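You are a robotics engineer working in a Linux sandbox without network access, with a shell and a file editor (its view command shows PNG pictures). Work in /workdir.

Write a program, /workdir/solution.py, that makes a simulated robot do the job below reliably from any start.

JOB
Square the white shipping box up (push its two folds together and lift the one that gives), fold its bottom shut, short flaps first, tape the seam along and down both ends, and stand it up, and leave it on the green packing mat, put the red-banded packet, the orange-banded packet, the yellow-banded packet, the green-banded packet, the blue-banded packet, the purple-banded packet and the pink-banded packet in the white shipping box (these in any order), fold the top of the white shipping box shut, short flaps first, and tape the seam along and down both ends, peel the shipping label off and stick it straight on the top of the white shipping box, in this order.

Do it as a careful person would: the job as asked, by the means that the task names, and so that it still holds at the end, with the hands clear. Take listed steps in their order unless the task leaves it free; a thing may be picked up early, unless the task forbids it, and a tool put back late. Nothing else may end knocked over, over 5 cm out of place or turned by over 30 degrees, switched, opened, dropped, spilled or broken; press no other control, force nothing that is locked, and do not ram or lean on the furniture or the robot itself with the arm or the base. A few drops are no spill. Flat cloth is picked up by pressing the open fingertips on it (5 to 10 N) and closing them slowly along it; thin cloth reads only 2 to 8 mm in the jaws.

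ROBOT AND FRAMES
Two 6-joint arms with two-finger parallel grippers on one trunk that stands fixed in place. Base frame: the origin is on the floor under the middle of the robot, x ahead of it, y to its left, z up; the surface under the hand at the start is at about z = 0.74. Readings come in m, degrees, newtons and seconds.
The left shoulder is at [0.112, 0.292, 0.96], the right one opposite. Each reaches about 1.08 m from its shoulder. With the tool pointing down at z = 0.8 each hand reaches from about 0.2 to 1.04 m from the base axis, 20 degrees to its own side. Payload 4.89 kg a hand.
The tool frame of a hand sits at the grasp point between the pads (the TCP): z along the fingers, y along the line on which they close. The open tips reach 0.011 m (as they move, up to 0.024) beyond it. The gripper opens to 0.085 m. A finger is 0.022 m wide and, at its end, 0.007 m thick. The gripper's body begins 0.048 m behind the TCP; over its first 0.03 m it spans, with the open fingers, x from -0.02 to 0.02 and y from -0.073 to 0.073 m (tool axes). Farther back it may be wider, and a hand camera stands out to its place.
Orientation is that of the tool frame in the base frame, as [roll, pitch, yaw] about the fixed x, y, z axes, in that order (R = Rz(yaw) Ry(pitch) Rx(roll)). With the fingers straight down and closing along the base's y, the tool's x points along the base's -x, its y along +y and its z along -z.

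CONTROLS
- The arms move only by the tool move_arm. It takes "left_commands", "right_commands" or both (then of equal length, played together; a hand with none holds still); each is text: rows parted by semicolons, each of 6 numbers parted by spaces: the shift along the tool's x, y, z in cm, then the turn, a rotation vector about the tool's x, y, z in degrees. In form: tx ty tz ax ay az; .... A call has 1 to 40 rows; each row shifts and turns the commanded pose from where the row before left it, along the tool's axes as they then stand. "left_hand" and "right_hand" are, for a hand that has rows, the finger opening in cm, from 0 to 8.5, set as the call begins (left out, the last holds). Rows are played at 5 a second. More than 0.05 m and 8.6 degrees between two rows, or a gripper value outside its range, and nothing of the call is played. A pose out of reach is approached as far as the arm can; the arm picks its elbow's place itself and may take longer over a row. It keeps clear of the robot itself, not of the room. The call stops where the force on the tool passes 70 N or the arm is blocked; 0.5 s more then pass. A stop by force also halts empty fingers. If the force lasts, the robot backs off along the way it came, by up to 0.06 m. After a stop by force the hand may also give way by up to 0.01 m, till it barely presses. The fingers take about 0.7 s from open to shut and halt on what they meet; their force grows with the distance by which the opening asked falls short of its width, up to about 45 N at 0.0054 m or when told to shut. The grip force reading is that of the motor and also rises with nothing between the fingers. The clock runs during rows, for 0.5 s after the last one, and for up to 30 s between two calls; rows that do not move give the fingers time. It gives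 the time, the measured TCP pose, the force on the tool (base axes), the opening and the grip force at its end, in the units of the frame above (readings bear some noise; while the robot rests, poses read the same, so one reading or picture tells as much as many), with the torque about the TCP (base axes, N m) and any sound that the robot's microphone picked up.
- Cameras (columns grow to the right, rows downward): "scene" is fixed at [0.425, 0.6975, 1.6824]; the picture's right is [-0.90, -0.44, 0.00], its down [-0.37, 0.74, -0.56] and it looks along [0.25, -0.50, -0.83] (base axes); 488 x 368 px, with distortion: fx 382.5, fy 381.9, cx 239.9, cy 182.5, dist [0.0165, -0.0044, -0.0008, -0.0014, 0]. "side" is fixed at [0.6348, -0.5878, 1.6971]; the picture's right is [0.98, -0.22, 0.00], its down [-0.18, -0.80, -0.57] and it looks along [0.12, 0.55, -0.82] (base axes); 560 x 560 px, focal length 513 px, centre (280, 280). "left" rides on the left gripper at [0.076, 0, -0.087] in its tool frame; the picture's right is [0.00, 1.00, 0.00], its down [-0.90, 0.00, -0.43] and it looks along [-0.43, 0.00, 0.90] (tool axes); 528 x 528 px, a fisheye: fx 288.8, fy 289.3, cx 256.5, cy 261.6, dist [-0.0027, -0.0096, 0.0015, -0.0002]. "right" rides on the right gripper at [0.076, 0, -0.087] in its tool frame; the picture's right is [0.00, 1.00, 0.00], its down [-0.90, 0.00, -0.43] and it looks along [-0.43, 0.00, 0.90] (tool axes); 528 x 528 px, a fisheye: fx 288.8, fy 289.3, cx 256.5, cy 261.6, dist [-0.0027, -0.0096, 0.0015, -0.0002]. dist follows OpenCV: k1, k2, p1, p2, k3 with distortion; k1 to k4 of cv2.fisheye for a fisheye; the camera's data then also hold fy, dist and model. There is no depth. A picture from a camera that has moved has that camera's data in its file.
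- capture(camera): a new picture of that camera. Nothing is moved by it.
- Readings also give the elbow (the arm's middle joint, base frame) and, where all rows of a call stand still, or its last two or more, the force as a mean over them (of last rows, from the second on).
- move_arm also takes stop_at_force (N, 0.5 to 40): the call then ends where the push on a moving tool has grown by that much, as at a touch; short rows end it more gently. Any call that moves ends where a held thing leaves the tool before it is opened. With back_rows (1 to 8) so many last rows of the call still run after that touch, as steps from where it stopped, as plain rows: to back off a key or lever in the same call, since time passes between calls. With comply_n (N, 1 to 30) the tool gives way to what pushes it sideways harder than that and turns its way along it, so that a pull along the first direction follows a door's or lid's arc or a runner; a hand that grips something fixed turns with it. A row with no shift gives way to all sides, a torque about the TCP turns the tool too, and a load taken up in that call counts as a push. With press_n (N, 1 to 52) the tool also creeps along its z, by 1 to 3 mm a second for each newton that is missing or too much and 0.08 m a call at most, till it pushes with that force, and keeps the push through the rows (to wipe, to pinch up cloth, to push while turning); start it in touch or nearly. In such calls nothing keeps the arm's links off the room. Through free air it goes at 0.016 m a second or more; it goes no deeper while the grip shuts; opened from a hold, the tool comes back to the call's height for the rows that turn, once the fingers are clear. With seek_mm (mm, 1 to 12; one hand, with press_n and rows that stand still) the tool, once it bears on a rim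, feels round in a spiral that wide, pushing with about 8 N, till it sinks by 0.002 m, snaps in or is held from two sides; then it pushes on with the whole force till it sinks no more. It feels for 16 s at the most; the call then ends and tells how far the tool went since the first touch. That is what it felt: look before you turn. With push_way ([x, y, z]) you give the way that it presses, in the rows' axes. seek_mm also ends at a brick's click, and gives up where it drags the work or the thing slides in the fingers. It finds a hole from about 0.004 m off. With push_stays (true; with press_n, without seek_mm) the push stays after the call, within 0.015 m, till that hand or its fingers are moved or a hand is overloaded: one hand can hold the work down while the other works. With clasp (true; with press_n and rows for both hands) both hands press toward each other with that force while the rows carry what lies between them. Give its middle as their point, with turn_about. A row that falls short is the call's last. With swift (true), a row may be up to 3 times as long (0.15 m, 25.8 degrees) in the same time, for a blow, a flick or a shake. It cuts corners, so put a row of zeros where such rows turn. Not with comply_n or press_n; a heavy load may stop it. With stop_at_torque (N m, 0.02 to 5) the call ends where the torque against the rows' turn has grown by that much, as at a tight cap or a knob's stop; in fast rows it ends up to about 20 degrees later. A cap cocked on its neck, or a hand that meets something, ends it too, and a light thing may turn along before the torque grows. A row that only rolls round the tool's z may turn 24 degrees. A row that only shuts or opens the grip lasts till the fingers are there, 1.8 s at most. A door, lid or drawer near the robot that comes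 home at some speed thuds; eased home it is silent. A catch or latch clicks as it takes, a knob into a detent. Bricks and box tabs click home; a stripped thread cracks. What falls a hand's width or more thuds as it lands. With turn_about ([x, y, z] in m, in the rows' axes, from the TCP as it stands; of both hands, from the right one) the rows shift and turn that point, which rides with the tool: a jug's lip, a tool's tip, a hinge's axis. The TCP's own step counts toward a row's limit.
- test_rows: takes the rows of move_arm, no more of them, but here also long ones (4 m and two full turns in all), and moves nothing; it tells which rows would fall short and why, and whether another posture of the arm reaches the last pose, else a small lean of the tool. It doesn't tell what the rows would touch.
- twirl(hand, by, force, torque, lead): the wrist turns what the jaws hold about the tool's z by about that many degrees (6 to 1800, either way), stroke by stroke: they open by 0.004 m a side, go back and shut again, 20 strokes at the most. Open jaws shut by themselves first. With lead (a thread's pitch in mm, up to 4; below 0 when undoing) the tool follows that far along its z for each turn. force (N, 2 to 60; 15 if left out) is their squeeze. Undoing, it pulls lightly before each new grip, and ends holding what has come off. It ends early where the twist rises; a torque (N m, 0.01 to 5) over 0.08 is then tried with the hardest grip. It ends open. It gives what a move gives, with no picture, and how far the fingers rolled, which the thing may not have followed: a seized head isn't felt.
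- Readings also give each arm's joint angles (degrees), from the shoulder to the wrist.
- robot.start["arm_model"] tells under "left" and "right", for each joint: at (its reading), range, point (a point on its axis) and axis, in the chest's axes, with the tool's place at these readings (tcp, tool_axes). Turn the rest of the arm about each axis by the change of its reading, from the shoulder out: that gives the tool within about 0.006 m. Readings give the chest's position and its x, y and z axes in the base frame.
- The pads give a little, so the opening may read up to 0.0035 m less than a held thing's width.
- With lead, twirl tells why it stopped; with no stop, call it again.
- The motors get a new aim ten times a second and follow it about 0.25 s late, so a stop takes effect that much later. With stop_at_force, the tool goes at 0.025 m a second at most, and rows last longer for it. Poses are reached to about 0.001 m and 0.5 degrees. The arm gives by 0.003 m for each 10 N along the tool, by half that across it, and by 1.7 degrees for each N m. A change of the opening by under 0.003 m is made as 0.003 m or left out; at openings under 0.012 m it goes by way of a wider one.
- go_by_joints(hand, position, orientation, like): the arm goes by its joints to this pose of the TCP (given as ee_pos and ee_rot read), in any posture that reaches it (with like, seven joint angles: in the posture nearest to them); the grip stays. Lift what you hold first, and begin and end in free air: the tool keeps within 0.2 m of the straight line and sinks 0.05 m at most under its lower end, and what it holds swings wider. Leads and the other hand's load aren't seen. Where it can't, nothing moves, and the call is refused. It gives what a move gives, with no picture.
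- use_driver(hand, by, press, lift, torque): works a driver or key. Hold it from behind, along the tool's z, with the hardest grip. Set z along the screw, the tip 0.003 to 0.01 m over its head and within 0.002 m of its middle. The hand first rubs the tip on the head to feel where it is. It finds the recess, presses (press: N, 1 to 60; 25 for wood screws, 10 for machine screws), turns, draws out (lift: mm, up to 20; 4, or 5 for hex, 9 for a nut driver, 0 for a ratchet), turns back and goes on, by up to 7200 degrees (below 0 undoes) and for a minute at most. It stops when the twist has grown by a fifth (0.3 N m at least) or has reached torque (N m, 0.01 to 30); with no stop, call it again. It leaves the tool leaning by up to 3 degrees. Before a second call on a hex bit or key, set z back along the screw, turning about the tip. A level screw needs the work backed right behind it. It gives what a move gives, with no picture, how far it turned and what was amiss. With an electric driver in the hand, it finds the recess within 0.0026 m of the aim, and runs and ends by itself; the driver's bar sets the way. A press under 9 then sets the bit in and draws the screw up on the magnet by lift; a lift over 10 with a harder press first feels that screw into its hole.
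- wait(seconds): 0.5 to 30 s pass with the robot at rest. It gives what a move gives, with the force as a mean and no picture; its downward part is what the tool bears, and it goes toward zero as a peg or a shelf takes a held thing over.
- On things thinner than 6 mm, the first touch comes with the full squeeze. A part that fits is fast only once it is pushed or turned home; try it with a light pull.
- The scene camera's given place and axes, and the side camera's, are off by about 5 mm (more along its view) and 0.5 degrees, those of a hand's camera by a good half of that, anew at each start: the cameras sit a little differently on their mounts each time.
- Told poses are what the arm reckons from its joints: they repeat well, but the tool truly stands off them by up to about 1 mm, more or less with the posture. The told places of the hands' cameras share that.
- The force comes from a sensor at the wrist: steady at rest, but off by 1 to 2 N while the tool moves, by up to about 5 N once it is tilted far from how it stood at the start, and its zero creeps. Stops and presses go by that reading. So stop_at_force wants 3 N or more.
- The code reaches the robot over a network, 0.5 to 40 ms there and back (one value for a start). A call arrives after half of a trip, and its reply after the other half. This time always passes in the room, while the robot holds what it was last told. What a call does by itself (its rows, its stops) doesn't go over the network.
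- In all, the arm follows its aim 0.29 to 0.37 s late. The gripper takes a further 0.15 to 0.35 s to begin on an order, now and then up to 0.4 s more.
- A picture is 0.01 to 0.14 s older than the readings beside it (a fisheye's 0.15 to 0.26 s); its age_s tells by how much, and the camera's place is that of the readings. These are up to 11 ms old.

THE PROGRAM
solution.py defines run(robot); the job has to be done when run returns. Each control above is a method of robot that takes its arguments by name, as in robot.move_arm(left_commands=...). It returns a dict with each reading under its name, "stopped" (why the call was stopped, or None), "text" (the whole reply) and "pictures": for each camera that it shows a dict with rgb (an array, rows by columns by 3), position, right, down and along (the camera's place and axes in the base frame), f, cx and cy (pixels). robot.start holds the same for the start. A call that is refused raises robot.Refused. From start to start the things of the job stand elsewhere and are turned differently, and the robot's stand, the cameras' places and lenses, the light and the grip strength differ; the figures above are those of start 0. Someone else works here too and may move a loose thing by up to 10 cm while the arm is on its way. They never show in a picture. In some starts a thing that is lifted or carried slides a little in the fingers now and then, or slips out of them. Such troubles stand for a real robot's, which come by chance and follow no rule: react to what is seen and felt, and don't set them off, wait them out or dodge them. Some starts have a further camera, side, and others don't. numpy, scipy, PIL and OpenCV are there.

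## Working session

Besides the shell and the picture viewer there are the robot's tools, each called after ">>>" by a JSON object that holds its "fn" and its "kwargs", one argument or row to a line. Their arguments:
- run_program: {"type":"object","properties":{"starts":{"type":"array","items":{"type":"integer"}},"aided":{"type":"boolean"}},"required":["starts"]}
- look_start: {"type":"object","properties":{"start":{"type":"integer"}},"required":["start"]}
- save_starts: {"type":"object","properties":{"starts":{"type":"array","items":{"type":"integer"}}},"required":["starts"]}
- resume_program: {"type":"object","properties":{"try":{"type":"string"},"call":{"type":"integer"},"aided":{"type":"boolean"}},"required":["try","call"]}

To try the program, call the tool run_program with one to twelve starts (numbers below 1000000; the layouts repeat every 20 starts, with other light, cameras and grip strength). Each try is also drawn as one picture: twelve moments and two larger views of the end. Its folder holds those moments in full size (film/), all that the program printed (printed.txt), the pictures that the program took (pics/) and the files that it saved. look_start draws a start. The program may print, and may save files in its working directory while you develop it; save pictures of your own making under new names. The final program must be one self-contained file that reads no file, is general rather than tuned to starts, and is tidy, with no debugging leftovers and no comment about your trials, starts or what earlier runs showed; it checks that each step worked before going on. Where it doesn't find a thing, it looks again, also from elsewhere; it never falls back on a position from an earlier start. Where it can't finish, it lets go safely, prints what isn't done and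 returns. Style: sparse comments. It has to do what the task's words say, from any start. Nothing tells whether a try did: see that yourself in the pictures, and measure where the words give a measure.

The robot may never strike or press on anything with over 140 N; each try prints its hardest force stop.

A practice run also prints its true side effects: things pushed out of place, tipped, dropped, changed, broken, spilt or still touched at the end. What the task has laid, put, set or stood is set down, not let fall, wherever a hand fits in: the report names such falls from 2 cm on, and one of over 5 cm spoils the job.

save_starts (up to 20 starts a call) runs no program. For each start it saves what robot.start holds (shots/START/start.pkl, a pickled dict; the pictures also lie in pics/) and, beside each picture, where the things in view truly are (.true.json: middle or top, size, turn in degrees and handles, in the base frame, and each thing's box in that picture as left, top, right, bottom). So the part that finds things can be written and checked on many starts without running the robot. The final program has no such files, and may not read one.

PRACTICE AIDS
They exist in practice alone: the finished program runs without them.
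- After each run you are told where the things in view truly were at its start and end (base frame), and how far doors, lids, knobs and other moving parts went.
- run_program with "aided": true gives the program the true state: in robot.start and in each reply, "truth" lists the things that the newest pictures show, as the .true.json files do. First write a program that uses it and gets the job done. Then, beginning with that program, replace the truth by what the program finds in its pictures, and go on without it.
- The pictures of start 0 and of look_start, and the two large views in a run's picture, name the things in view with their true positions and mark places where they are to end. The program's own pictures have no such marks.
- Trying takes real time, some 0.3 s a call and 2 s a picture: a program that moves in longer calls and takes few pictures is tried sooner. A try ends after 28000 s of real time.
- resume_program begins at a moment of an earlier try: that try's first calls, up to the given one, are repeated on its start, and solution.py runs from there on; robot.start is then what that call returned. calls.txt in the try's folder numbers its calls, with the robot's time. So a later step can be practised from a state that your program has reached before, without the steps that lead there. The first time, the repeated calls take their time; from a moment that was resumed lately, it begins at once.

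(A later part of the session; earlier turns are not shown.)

```bash
cd /workdir && ls -la . src dev && wc -l src/*.py dev/*.py
```

```text
.:
total 48
drwxr-xr-x  9 agent agent 4096 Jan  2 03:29 .
drwxr-xr-x 22 root  root  4096 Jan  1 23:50 ..
drwxr-xr-x  3 agent agent 4096 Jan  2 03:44 dev
drwxr-xr-x  2 agent agent 4096 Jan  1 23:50 pics
drwxr-xr-x 41 agent agent 4096 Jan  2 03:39 runs
drwxr-xr-x 22 agent agent 4096 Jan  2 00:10 shots
-rw-r--r--  1 agent agent  283 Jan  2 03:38 solution.py
drwxr-xr-x  2 agent agent 4096 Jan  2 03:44 src
drwxr-xr-x  3 agent agent 4096 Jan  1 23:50 start0
drwxr-xr-x  2 agent agent 4096 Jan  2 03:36 v

dev:
total 60
drwxr-xr-x 3 agent agent 4096 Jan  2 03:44 .
drwxr-xr-x 9 agent agent 4096 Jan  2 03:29 ..
drwxr-xr-x 2 agent agent 4096 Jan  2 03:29 __pycache__
-rw-r--r-- 1 agent agent 7215 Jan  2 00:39 base.py
-rw-r--r-- 1 agent agent 2035 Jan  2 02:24 col.py
-rw-r--r-- 1 agent agent 1304 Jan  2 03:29 job.py
-rw-r--r-- 1 agent agent 1481 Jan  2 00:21 kin.py
-rw-r--r-- 1 agent agent 2738 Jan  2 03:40 mock.py
-rw-r--r-- 1 agent agent 2563 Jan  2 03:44 mockrun.py
-rw-r--r-- 1 agent agent 1172 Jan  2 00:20 mont.py
-rw-r--r-- 1 agent agent  839 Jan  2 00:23 ortho.py
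-rw-r--r-- 1 agent agent 4215 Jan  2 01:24 steps.py
-rw-r--r-- 1 agent agent 3575 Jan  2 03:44 truth_eyes.py

src:
total 64
drwxr-xr-x 2 agent agent 4096 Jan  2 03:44 .
drwxr-xr-x 9 agent agent 4096 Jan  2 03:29 ..
-rw-r--r-- 1 agent agent 4139 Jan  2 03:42 a_geometry.py
-rw-r--r-- 1 agent agent 6001 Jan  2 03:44 b_arms.py
-rw-r--r-- 1 agent agent 3080 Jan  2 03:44 c_views.py
-rw-r--r-- 1 agent agent  892 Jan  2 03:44 d_eyes.py
-rw-r--r-- 1 agent agent 6999 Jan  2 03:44 e_box.py
-rw-r--r-- 1 agent agent 4762 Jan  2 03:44 f_tape.py
-rw-r--r-- 1 agent agent 2275 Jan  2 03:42 g_packets.py
-rw-r--r-- 1 agent agent 2156 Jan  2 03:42 h_label.py
-rw-r--r-- 1 agent agent 4516 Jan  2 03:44 z_job.py
  148 src/a_geometry.py
  140 src/b_arms.py
   70 src/c_views.py
   22 src/d_eyes.py
  131 src/e_box.py
  105 src/f_tape.py
   50 src/g_packets.py
   48 src/h_label.py
  104 src/z_job.py
  139 dev/base.py
   28 dev/col.py
   21 dev/job.py
   28 dev/kin.py
   44 dev/mock.py
   45 dev/mockrun.py
   18 dev/mont.py
   15 dev/ortho.py
   75 dev/steps.py
   56 dev/truth_eyes.py
 1287 total
```

```bash
cd /workdir && cat src/a_geometry.py src/b_arms.py src/c_views.py src/d_eyes.py
```

```text
import re

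import cv2
import numpy as np
from scipy.optimize import least_squares
from scipy.spatial.transform import Rotation

X, Y, Z = np.eye(3)
SIDE = {'left': 1, 'right': -1}
TABLE = 0.74
CLEAR = TABLE + 0.27

# The box, from the middle of its walls: half length, half width, half height, height of the shut face.
HALF_L, HALF_W, HALF_H, LID = 0.1335, 0.0885, 0.0505, 0.0525
FLAP = 0.086
OPEN_END = HALF_H + FLAP
FLAT_HALF = 0.217
TAPING_YAW = 45

# The tape gun as it lies: origin in its handle, x toward its head, z up.
ROLLER, ROLLER_RADIUS = np.array([0.2325, -0.0355, 0]), 0.012
ROLL, ROLL_RADIUS = np.array([0.125, 0.026, 0.024]), 0.055
GUN_HEIGHT = 0.029


class Trouble(Exception):
    """A step has failed."""


# ---------------------------------------------------------------- geometry

def sin(deg):
    return np.sin(np.radians(deg))


def cos(deg):
    return np.cos(np.radians(deg))


def wrap(deg, period=360):
    return (deg + period / 2) % period - period / 2


def unit(v):
    v = np.asarray(v, float)
    return v / np.linalg.norm(v, axis=-1, keepdims=True)


def rot(axis, deg):
    return cv2.Rodrigues(unit(axis) * np.radians(deg))[0]


def frame(p=(0, 0, 0), R=np.eye(3)):
    M = np.eye(4)
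    M[:3, :3], M[:3, 3] = R, p
    return M


def planar(x, y, z, yaw):
    return frame([x, y, z], rot(Z, yaw))


def yaw_of(M):
    return np.degrees(np.arctan2(M[1, 0], M[0, 0]))


def inv(M):
    return frame(-M[:3, :3].T @ M[:3, 3], M[:3, :3].T)


def apply(M, points):
    return np.asarray(points, float) @ M[:3, :3].T + M[:3, 3]


def shifted(M, by):
    return frame(by) @ M


def turn_between(A, B):
    return Rotation.from_matrix(A[:3, :3].T @ B[:3, :3]).as_rotvec(degrees=True)


def gap(A, B):
    return np.linalg.norm(A[:3, 3] - B[:3, 3]), np.linalg.norm(turn_between(A, B))


def tool(p, z, x):
    z = unit(z)
    y = unit(np.cross(z, x))
    return frame(p, np.c_[np.cross(y, z), y, z])


def fingertips(p, z, x, opening=0.0):
    """Tool pose that puts the middle of the fingertips at p."""
    return tool(np.asarray(p, float) - (0.024 - 0.013 * (opening / 0.085) ** 2.2) * unit(z), z, x)


def touching(p, normal, z, x, out=0.0):
    """Tool pose whose shut fingertips touch a surface at p with their leading edge."""
    R = tool(p, z, x)[:3, :3]
    return fingertips(p + normal * (out + np.abs(normal @ R) @ [0.011, 0.007, 0]), z, x)


def wrist(hand, p, z):
    """The arm's stretch (1 when straight) and its wrist's axes for a tool at p along z."""
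    c = p - 0.242 * z - [0.06, 0.42 * SIDE[hand], 0.96]
    heading = np.arctan2(c[1], c[0]) + SIDE[hand] * np.arcsin(min(1, 0.126 / np.hypot(c[0], c[1])))
    across = np.array([-np.sin(heading), np.cos(heading), 0])
    bend = unit(np.cross(z, across))
    joint = c - 0.1 * bend + 0.126 * SIDE[hand] * across
    return np.linalg.norm(joint) / 0.817, bend, across


def roll_of(hand, P):
    """The last joint's angle at tool pose P."""
    z, x = P[:3, 2], P[:3, 0]
    zero = -wrist(hand, P[:3, 3], z)[1]
    return np.degrees(np.arctan2(np.cross(zero, x) @ z, zero @ x))


def in_reach(hand, P):
    stretch, _, across = wrist(hand, P[:3, 3], P[:3, 2])
    return 0.25 < stretch < 0.985 and abs(roll_of(hand, P)) < 173 and abs(across @ P[:3, 2]) < 0.95


def within_reach(hand, P):
    """P, drawn toward the shoulder as far as the arm's length requires."""
    inward = unit([0.06 - P[0, 3], 0.42 * SIDE[hand] - P[1, 3], 0])
    while wrist(hand, P[:3, 3], P[:3, 2])[0] > 0.975:
        P = shifted(P, 0.005 * inward)
    return P


def raised(hand, P, height):
    return within_reach(hand, shifted(P, (height - P[2, 3]) * Z)) if P[2, 3] < height else P


def blend(hand, A, B, s):
    """A pose between A and B; wide turns go the way that the last joint can."""
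    p = A[:3, 3] + s * (B[:3, 3] - A[:3, 3])
    turn = turn_between(A, B)
    if np.linalg.norm(turn) < 30:
        return frame(p, A[:3, :3] @ cv2.Rodrigues(np.radians(turn) * s)[0])
    z = unit(A[:3, 2] + s * (B[:3, 2] - A[:3, 2]))
    roll = roll_of(hand, A) + s * (roll_of(hand, B) - roll_of(hand, A))
    return tool(p, z, rot(z, roll) @ -wrist(hand, p, z)[1])


# ---------------------------------------------------------------- arms

class Arms:
    def __init__(self, robot):
        self.robot = robot
        self.reply = robot.start
        self.aim = {hand: self.pose(hand) for hand in SIDE}
        self.sounds = []

    def pose(self, hand):
        R = Rotation.from_euler('xyz', self.reply[hand + '_ee_rot'], degrees=True).as_matrix()
        return frame(self.reply[hand + '_ee_pos'], R)

    def force(self, hand):
        return np.array(self.reply[hand + '_wrist_force'])

    def opening(self, hand):
        return self.reply[hand + '_gripper_width']

    def take(self, reply):
        self.reply = reply
        for line in re.findall(r'heard: (.*)', reply['text']):
            self.sounds += re.findall(r'\w+', line)

    def wait(self, seconds):
        self.take(self.robot.wait(seconds=seconds))

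    def rows(self, ways, step, turn):
        last = {hand: self.aim[hand] for hand in ways}
        rows = []
        for i in range(max(map(len, ways.values()))):
            goal = {hand: way[min(i, len(way) - 1)] for hand, way in ways.items()}
            if rows and all(np.allclose(last[hand], goal[hand]) for hand in ways):
                continue
            count = 1
            while True:
                part = [{hand: blend(hand, last[hand], goal[hand], k / count) for hand in ways}
                        for k in range(count + 1)]
                excess = max(np.max(np.divide(gap(a[hand], b[hand]), (step, turn)))
                             for a, b in zip(part, part[1:]) for hand in ways)
                if excess <= 1.001:
                    break
                count = max(count + 1, int(np.ceil(count * excess - 0.001)))
            rows += part[1:]
            last = goal
        return rows

    def text(self, hand, rows):
        poses = [self.aim[hand]] + [row[hand] for row in rows]
        return ';'.join(' '.join('%.4f' % v for v in (*(inv(a) @ b)[:3, 3] * 100, *turn_between(a, b)))
                        for a, b in zip(poses, poses[1:]))

    def move(self, ways, step=0.04, turn=7.5, grip=None, still=0, touch=None, carrying=False):
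        """Play the hands together through their waypoints. True if a touch of that many newtons ended it."""
        ways = {hand: [way] if isinstance(way, np.ndarray) else list(way) for hand, way in ways.items()}
        rows = self.rows(ways, step, turn)
        rows += rows[-1:] * still
        while rows:
            part = rows[:40]
            call = {hand + '_commands': self.text(hand, part) for hand in ways}
            call.update({hand + '_hand': 100 * grip for hand in ways if grip is not None})
            if touch:
                call['stop_at_force'] = touch
            self.take(self.robot.move_arm(**call))
            stopped = self.reply['stopped']
            short = 'out of reach' in self.reply['text']
            for hand in ways:
                self.aim[hand] = self.pose(hand) if stopped or short else part[-1][hand]
            if stopped and 'held thing' in stopped:
                if carrying:
                    raise Trouble('the load slipped out of the fingers')
                row = int(re.search(r'row (\d+)', stopped).group(1))
                rows = self.rows({hand: [r[hand] for r in rows[row - 1:]] for hand in ways}, step, turn)
            elif stopped and touch and 'blocked' not in stopped:
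                return True
            elif stopped:
                raise Trouble(stopped)
            elif short and any(gap(self.aim[hand], part[-1][hand])[0] > 0.004 for hand in ways):
                raise Trouble('a pose is out of reach')
            else:
                rows = rows[40:]
        return False

    def go(self, hand, way, **options):
        return self.move({hand: way}, **options)

    def shift(self, hands, by, **options):
        return self.move({hand: shifted(self.aim[hand], by) for hand in hands}, **options)

    def grip(self, hand, opening):
        self.go(hand, self.aim[hand], grip=opening, still=5)

    def press(self, hand, way, force, give, idle, reach):
        """Advance along way until the push against it has grown from idle to force; give is in m per newton."""
        gone = 0.0
        for _ in range(12):
            missing = force - (idle - self.force(hand)) @ unit(way)
            if abs(missing) < max(0.9, 0.1 * force):
                break
            stride = np.clip(missing * give, -0.006, 0.006)
            if gone + stride > reach:
                raise Trouble('the %s hand met nothing to press on' % hand)
            gone += stride
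            self.shift([hand], unit(way) * stride, still=3)
        return gone

    def travel(self, goals, **options):
        """Through free air: hands that are low rise first, and come down last."""
        ways = {hand: [raised(hand, self.aim[hand], CLEAR), raised(hand, goal, CLEAR), goal]
                for hand, goal in goals.items()}
        self.move(ways, **options)

    def lower(self, goals, touch, step=0.005, **options):
        """A guarded move. True if it got there; a touch counts only when it comes again at the same place."""
        def left():
            return max(gap(self.aim[hand], goal)[0] for hand, goal in goals.items())

        best = np.inf
        while self.move(goals, step=step, touch=touch, **options):
            if left() > best - 0.003:
                return False
            best = left()
        return True

    def descend(self, goals, touch=10):
        if not self.lower(goals, touch, still=2):
            raise Trouble('a hand met something on its way down')

    def back_off(self):
        self.move({hand: within_reach(hand, shifted(self.aim[hand] @ frame(-0.03 * Z), 0.05 * Z)) for hand in SIDE},
                  step=0.015)

    @staticmethod
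    def rest_pose(hand):
        return tool([0.48, 0.42 * SIDE[hand], 1.1], -Z, -X)

    def rest(self, hands=SIDE, grip=None):
        self.travel({hand: self.rest_pose(hand) for hand in hands}, grip=grip)


# ---------------------------------------------------------------- pictures

CAMERA = frame([0.076, 0, -0.087], rot(Y, -25.5) @ rot(Z, 90))


def looking(hand, eye, target, up):
    """Tool pose whose camera looks from eye at target, or from as near to eye as the arm reaches."""
    eye = np.array(eye, float)
    for _ in range(4):
        z = unit(target - eye)
        x = unit(np.cross(z, up))
        pose = frame(eye, np.c_[x, np.cross(z, x), z]) @ inv(CAMERA)
        eye += (within_reach(hand, pose) - pose)[:3, 3]
    return within_reach(hand, pose)


class View:
    """A picture of a hand's fisheye camera."""

    def __init__(self, picture, balance, opening):
        self.between_fingers = 0.19 - 3 * (0.085 - opening)
        self.rgb = picture['rgb'].astype(np.float32) * np.float32(balance)
        self.eye = np.array(picture['position'])
        self.axes = Rotation.from_matrix(np.c_[picture['right'], picture['down'], picture['along']]).as_matrix()
        self.focal = np.array([picture['f'], picture.get('fy', picture['f'])])
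        self.centre = np.array([picture['cx'], picture['cy']])
        self.dist = picture.get('dist', [0, 0, 0, 0])

    def sample(self, points):
        """The colours at a grid of points, and where these are in sight."""
        q = (points - self.eye) @ self.axes
        off = np.hypot(q[..., 0], q[..., 1]) + 1e-9
        angle = np.arctan2(off, q[..., 2])
        uv = q[..., :2] * (angle * np.polyval([*self.dist[::-1], 1], angle ** 2) / off)[..., None]
        pixels = (uv * self.focal + self.centre).astype(np.float32)
        fingers = (uv[..., 1] > 0.56) | (uv[..., 1] > 0.11) & (abs(uv[..., 0]) > self.between_fingers)
        seen = ~fingers & (angle < 0.93) & np.all((pixels > 1) & (pixels < len(self.rgb) - 2), axis=-1)
        return cv2.remap(self.rgb, pixels[..., 0], pixels[..., 1], cv2.INTER_LINEAR), seen


def grid(plane, half_x, half_y, step):
    x, y = np.meshgrid(np.arange(-half_x, half_x, step), np.arange(-half_y, half_y, step), indexing='ij')
    return apply(plane, np.dstack([x, y, 0 * x]))


# ---------------------------------------------------------------- shapes, as lists of convex parts

def block(xs, ys, zs):
    return np.array([[x, y, z] for x in xs for y in ys for z in zs])


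def standing(depth, short, long):
    """The box with its upper flaps at these angles; depth is from the middle of its walls to the table."""
    parts = [block((-HALF_W, HALF_W), (-HALF_L, HALF_L), (-depth, HALF_H))]
    for turn, out, half, angle in ((0, HALF_W, 0.13, long), (90, HALF_L, 0.085, short)):
        flap = apply(frame([out, 0, HALF_H], rot(Y, -angle)), block((-0.003, 0), (-half, half), (0, FLAP)))
        parts += [flap @ rot(Z, turn), flap @ rot(Z, turn + 180)]
    return parts


def lying(far):
    return [block((-OPEN_END, far), (-HALF_L, HALF_L), (-HALF_W, HALF_W))]


MAT = [block((-0.1725, 0.1725), (-0.235, 0.235), [0])]
FLAT = [block((-OPEN_END, OPEN_END), (-FLAT_HALF, FLAT_HALF), (0, 0.006))]
LABEL = [block((-0.06, 0.06), (-0.046, 0.046), [0])]
LABEL_HEIGHT = TABLE + 0.075


# ---------------------------------------------------------------- finding things

class Eyes:
    def __init__(self, arms):
        self.arms = arms
        self.balance = {hand: np.ones(3) for hand in SIDE}
        self.mat = None

    def views(self, hands):
        return [View(self.arms.robot.capture(camera=hand)['pictures'][hand], self.balance[hand],
                     self.arms.opening(hand)) for hand in hands]

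    def look(self, poses):
        self.arms.travel(poses, grip=0.085, still=3)
        return self.views(poses)

    def look_down(self, target, height, spread=0.22, back=0.03, hands=SIDE):
        """The cameras on the target, each from its own side."""
        return self.look({hand: looking(hand, target + [-back, SIDE[hand] * spread, height],
                                        target - SIDE[hand] * 0.2 * spread * Y, SIDE[hand] * Y) for hand in hands})
```

```bash
cd /workdir && cat src/e_box.py src/f_tape.py
```

```text
# ---------------------------------------------------------------- handling the box

def drag_flat(arms, flat, goal, confirm):
    """Slide the flat box over the mat under two fingertips."""
    def spot(hand, height):
        side = SIDE[hand]
        return fingertips([-0.015, side * 0.13, height], [0.15, -side * 0.25, -1], -X)

    arms.travel({hand: flat @ spot(hand, 0.12) for hand in SIDE}, grip=0, still=3)
    confirm()
    arms.move({hand: flat @ spot(hand, 0.03) for hand in SIDE}, still=3)
    idle = {hand: arms.force(hand) for hand in SIDE}
    arms.move({hand: flat @ spot(hand, 0.007) for hand in SIDE}, step=0.008, still=3)
    for hand in SIDE:
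        arms.press(hand, -Z, 9, 0.0003, idle[hand], 0.012)
    held = {hand: inv(flat) @ arms.aim[hand] for hand in SIDE}
    path = [blend('left', flat, goal, s) for s in np.linspace(0, 1, 7)[1:]]
    arms.move({hand: [M @ held[hand] for M in path] for hand in SIDE}, step=0.012)
    arms.shift(SIDE, 0.1 * Z, step=0.02)


def square_up(arms, flat, confirm):
    """Push the folds together, lift the right one and bend it past square, so that it springs back to square."""
    def fold(hand, y, height, lean):
        inward = -SIDE[hand]
        z, face = np.array([0, inward * sin(lean), -cos(lean)]), np.array([0, inward * cos(lean), sin(lean)])
        return flat @ fingertips(np.array([0, y, height]) - 0.007 * face, z, -X)

    def left(angle, push):
        lean = np.interp(angle, [15, 50, 90], [10, 20, 35])
        return fold('left', 0.215 - push, 0.0035 + 0.014 * max(0, sin(lean) - 0.17), lean)

    def right(angle, push, inset):
        arm = 0.17 - inset
        return fold('right', -0.045 - arm * cos(angle) + push, 0.004 + arm * sin(angle), 10)

    arms.travel({'left': fold('left', 0.225, 0.1, 10), 'right': fold('right', -0.225, 0.1, 10)}, grip=0, still=3)
    confirm()
    arms.descend({'left': fold('left', 0.224, 0.0035, 10), 'right': fold('right', -0.224, 0.010, 10)})
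    arms.move({'left': left(2, 0.014), 'right': right(2, 0.014, 0)}, step=0.005)
    arc = [(6, .014, 0), (12, .012, 0), (20, .008, 0), (30, .005, 0), (40, .004, 0), (50, .003, .002),
           (60, .002, .004), (70, .001, .006), (80, .001, .008), (88, 0, .009)]
    arms.move({'left': [left(*step[:2]) for step in arc], 'right': [right(*step) for step in arc]}, step=0.015)
    arms.go('left', [shifted(arms.aim['left'], flat[:3, :3] @ [0, 0.06, 0.06]), fold('left', 0.365, 0.2, 10)])
    arms.go('right', [right(angle, 0, 0.011) for angle in (100, 110, 120, 128, 134)], step=0.012)
    arms.wait(12)
    arms.shift(['right'], 0.08 * Z, step=0.006)
    arms.shift(['right'], [0, -0.1, 0.08])


def carry(arms, box, goal, confirm, rolling=None):
    """Clasp the box by its ends and set it down at goal; given its shape, also roll it over, away from the robot."""
    lean = 48 if rolling else 42
    ahead = unit(X - Z)

    def clasp(hand, out):
        inward = -SIDE[hand] * Y
        z, face = cos(lean) * ahead + sin(lean) * inward, cos(lean) * inward - sin(lean) * ahead
        return fingertips(-inward * (HALF_L + out) - 0.02 * ahead - 0.011 * face, z, face, 0.05)

    def let_go(across):
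        arms.shift(SIDE, -0.014 * Z, step=0.002, touch=3)
        arms.move({hand: shifted(arms.aim[hand], side * 0.04 * across) for hand, side in SIDE.items()}, step=0.01)
        arms.move({hand: within_reach(hand, shifted(arms.aim[hand], side * 0.02 * across + 0.15 * Z))
                   for hand, side in SIDE.items()})

    arms.travel({hand: within_reach(hand, shifted(box @ clasp(hand, 0.045), 0.13 * Z)) for hand in SIDE},
                grip=0.05, still=3)
    confirm()
    arms.descend({hand: box @ clasp(hand, 0.025) for hand in SIDE})
    idle = {hand: arms.force(hand) for hand in SIDE}
    arms.move({hand: box @ clasp(hand, -0.005) for hand in SIDE}, step=0.008, still=3)
    squeeze = np.mean([side * (arms.force(hand) - idle[hand]) @ box[:3, 1] for hand, side in SIDE.items()])
    trace('squeeze', squeeze)
    if squeeze < 6:
        arms.move({hand: box @ clasp(hand, 0.04) for hand in SIDE})
        raise Trouble('the hands did not find the ends of the box')

    path = []
    for s in np.linspace(0, 1, 16):
        R = rot(Z, yaw_of(box) + s * (yaw_of(goal) - yaw_of(box))) @ rot(Y, 90 * s if rolling else 0)
        p = box[:3, 3] + s * (goal[:3, 3] - box[:3, 3])
        if rolling:
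            p[2] = TABLE - np.min(np.vstack(rolling) @ R[2])
        path.append(frame(p + 0.008 * Z, R))
    arms.move({hand: [M @ clasp(hand, -0.005) for M in path] for hand in SIDE}, step=0.02, turn=6.1, still=2)
    let_go(goal[:3, 1])


def fold_short_flaps(arms, box, bend, confirm):
    """Both at once, so that their pushes cancel; bent far in and held, they stay about level."""
    def at(hand, angle, out=0.002):
        outward = SIDE[hand] * Y
        along, normal = cos(angle) * Z - sin(angle) * outward, cos(angle) * outward + sin(angle) * Z
        lean = np.interp(angle, [0, 90, 130, 165], [35, 30, 22, 9])
        point = 0.1317 * outward + 0.047 * Z + 0.068 * along
        return box @ touching(point, normal, -sin(lean) * outward - cos(lean) * Z, outward, out)

    arms.travel({hand: shifted(at(hand, 0, 0.04), 0.07 * Z) for hand in SIDE}, grip=0, still=3)
    confirm()
    arms.move({hand: at(hand, 0, 0.012) for hand in SIDE}, step=0.02)
    blocked = arms.move({hand: [at(hand, a) for a in np.linspace(0, bend, 16)] for hand in SIDE},
                        step=0.006, touch=22)
    arms.wait(12)
    arms.move({hand: [at(hand, a, 0.004) for a in (125, 100, 75, 50)] for hand in SIDE}, step=0.015)
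    arms.move({hand: shifted(arms.aim[hand], SIDE[hand] * 0.06 * box[:3, 1] + 0.09 * Z) for hand in SIDE})
    return not blocked


def fold_long_flaps(arms, box, confirm):
    """True once they are creased; False if they catch on short flaps that stand too high."""
    def at(hand, angle, out=0.002):
        outward, own_side = SIDE[hand] * box[:3, 0], SIDE[hand] * Y
        along, normal = cos(angle) * Z - sin(angle) * outward, cos(angle) * outward + sin(angle) * Z
        point = box[:3, 3] + 0.0867 * outward + 0.051 * Z + 0.066 * along
        return touching(point, normal, -sin(38) * own_side - cos(38) * Z, outward, out)

    arms.travel({hand: within_reach(hand, shifted(at(hand, 0, 0.04), 0.08 * Z)) for hand in SIDE}, grip=0, still=3)
    confirm()
    arms.move({hand: at(hand, 0, 0.014) for hand in SIDE}, step=0.02)
    caught = arms.move({hand: [at(hand, a) for a in np.linspace(0, 50, 6)] for hand in SIDE}, step=0.005, touch=18)
    if caught:
        arms.move({hand: at(hand, 0, 0.03) for hand in SIDE}, step=0.01)
    else:
        arms.move({hand: [at(hand, a) for a in np.linspace(60, 92, 4)] for hand in SIDE}, step=0.008)
        arms.wait(8)
        arms.move({hand: [at(hand, a, 0.004) for a in (75, 60, 45, 30)] for hand in SIDE}, step=0.012)
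    arms.move({hand: shifted(arms.aim[hand], [0, SIDE[hand] * 0.08, 0.08]) for hand in SIDE})
    return not caught


# ---------------------------------------------------------------- taping

ROLLER_PUSH = 8
GUN_GRASP = tool([0.035, 0, 0], [sin(18), 0, -cos(18)], X)


def gun_grasp(gun):
    """The grasp on the lying gun, turned by the few degrees that keep the last joint off its stop."""
    for turn in (0, 2, -2, 4, -4, 6, -6, 8, -8, 10, -10):
        pose = gun @ frame(GUN_GRASP[:3, 3], rot(Z, turn) @ GUN_GRASP[:3, :3])
        if all(in_reach('right', shifted(pose, up * Z)) for up in (0, 0.06, 0.12)):
            return pose
    raise Trouble('the tape gun is out of reach')


def gun_carry_pose(grasp):
    p = np.array([min(grasp[0, 3], 0.68), grasp[1, 3], 1.1])
    z = unit([1, 0, -1])
    return tool(p, z, rot(z, 0.9 * roll_of('right', grasp)) @ -wrist('right', p, z)[1])


def take_gun(arms, gun, refine):
    grasp = gun_grasp(gun)
    arms.travel({'left': arms.rest_pose('left'), 'right': gun_carry_pose(grasp)})
    arms.go('right', shifted(grasp, 0.12 * Z), grip=0.085, still=3)
    grasp = gun_grasp(refine(gun))
    arms.go('right', shifted(grasp, 0.05 * Z), grip=0.055, still=2)
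    if arms.go('right', grasp, step=0.005, touch=15):
        arms.shift(['right'], 0.1 * Z)
        raise Trouble('the fingers landed on the tape gun')
    arms.grip('right', 0)
    if not 0.016 < arms.opening('right') < 0.027:
        arms.grip('right', 0.055)
        arms.shift(['right'], 0.1 * Z)
        raise Trouble('the fingers missed the handle of the tape gun')
    arms.go('right', [shifted(grasp, 0.12 * Z), gun_carry_pose(grasp)], step=0.025, carrying=True)
    return grasp


def put_gun_back(arms, grasp):
    arms.go('right', [gun_carry_pose(grasp), shifted(grasp, 0.12 * Z), shifted(grasp, 0.03 * Z)],
            step=0.03, still=2, carrying=True)
    arms.go('right', shifted(grasp, -0.003 * Z), step=0.003, touch=7)
    arms.grip('right', 0.055)
    arms.go('right', [shifted(grasp, 0.12 * Z), gun_carry_pose(grasp)])


def hold_down(arms, over, onto, grip, force):
    arms.go('left', over, grip=grip, still=3)
    idle = arms.force('left')
    arms.go('left', onto, step=0.008, still=3)
    arms.press('left', -Z, force, 0.0004, idle, 0.02)


def tape_seam(arms, box, held, confirm):
    """One strip, up the right end, along the seam and down the left end; held is the tool's pose on the gun."""
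    def gun(y, z, lean, x=0.0):
        R = rot(X, -lean) @ np.c_[-Z, -Y, -X]
        return box @ frame(np.array([x, y, z]) - R @ ROLLER, R) @ held

    def across(y, height):
        return box @ fingertips([0, y, height + 0.0055], [0, -sin(30), -cos(30)], Y, 0.085)

    def beside(height):
        z = box[:3, :3] @ unit([-0.75, -0.6, -1])
        return touching(apply(box, [0.071, 0.085, height]), Z, z, -X)

    def land(into, give):
        into, idle = box[:3, :3] @ into, arms.force('right')
        arms.shift(['right'], 0.005 * into, step=0.003, still=3, carrying=True)
        arms.press('right', into, ROLLER_PUSH, give, idle, 0.03)
        return into, ROLLER_PUSH, give, idle

    def roll(push, *strokes):
        for stroke in strokes:
            arms.shift(['right'], box[:3, :3] @ stroke, step=0.006, still=3, carrying=True)
            arms.press('right', *push, 0.012)

    def steer(*poses):
        arms.go('right', [gun(*pose) for pose in poses], step=0.008, turn=5, still=3, carrying=True)

    wall, top = HALF_L + ROLLER_RADIUS, LID + ROLLER_RADIUS
    arms.go('right', gun(-wall - 0.04, 0.08, -25), step=0.03, carrying=True)
    arms.travel({'left': across(0.1, 0.19)}, grip=0.085, still=3)
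    confirm()
    hold_down(arms, across(0.1, 0.12), across(0.1, LID - 0.006), 0.085, 26)
    arms.go('right', gun(-wall - 0.02, 0.002, -40), step=0.02, carrying=True)
    steer((-wall - 0.004, 0.002, -40))
    roll(land(Y, 0.001), 0.024 * Z, 0.024 * Z)
    steer((-wall - 0.003, 0.048, -40), (-wall - 0.003, 0.058, -30), (-wall + 0.001, top + 0.001, -10),
          (-HALF_L, top + 0.004, 15), (-0.117, top + 0.004, 35))
    push = land(-Z, 0.0005)
    roll(push, 0.025 * Y, 0.028 * Y)
    arms.go('left', [across(0.1, LID + 0.01), across(0.12, 0.11)], step=0.012)
    hold_down(arms, [beside(0.12), beside(0.07)], beside(LID - 0.003), 0, 24)
    roll(push, 0.05 * Y, 0.05 * Y, 0.05 * Y, 0.04 * Y)
    steer((0.124, top + 0.004, 35), (HALF_L + 0.004, top + 0.004, 45), (wall + 0.003, top - 0.003, 55),
          (wall + 0.004, 0.048, 60))
    roll(land(-Y, 0.001), -0.023 * Z, -0.023 * Z)
    steer((wall + 0.004, 0.001, 60), (wall + 0.012, 0.001, 42))
    arms.go('right', [gun(wall + 0.04, 0.04, 42), gun(wall + 0.02, 0.13, 45, -0.02),
                      gun(0.05, 0.14, 30, -0.04), gun(-0.14, 0.14, 0, -0.02)], step=0.03, carrying=True)
    arms.go('left', [beside(LID + 0.01), shifted(beside(0.13), 0.08 * Y)], step=0.015)
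```

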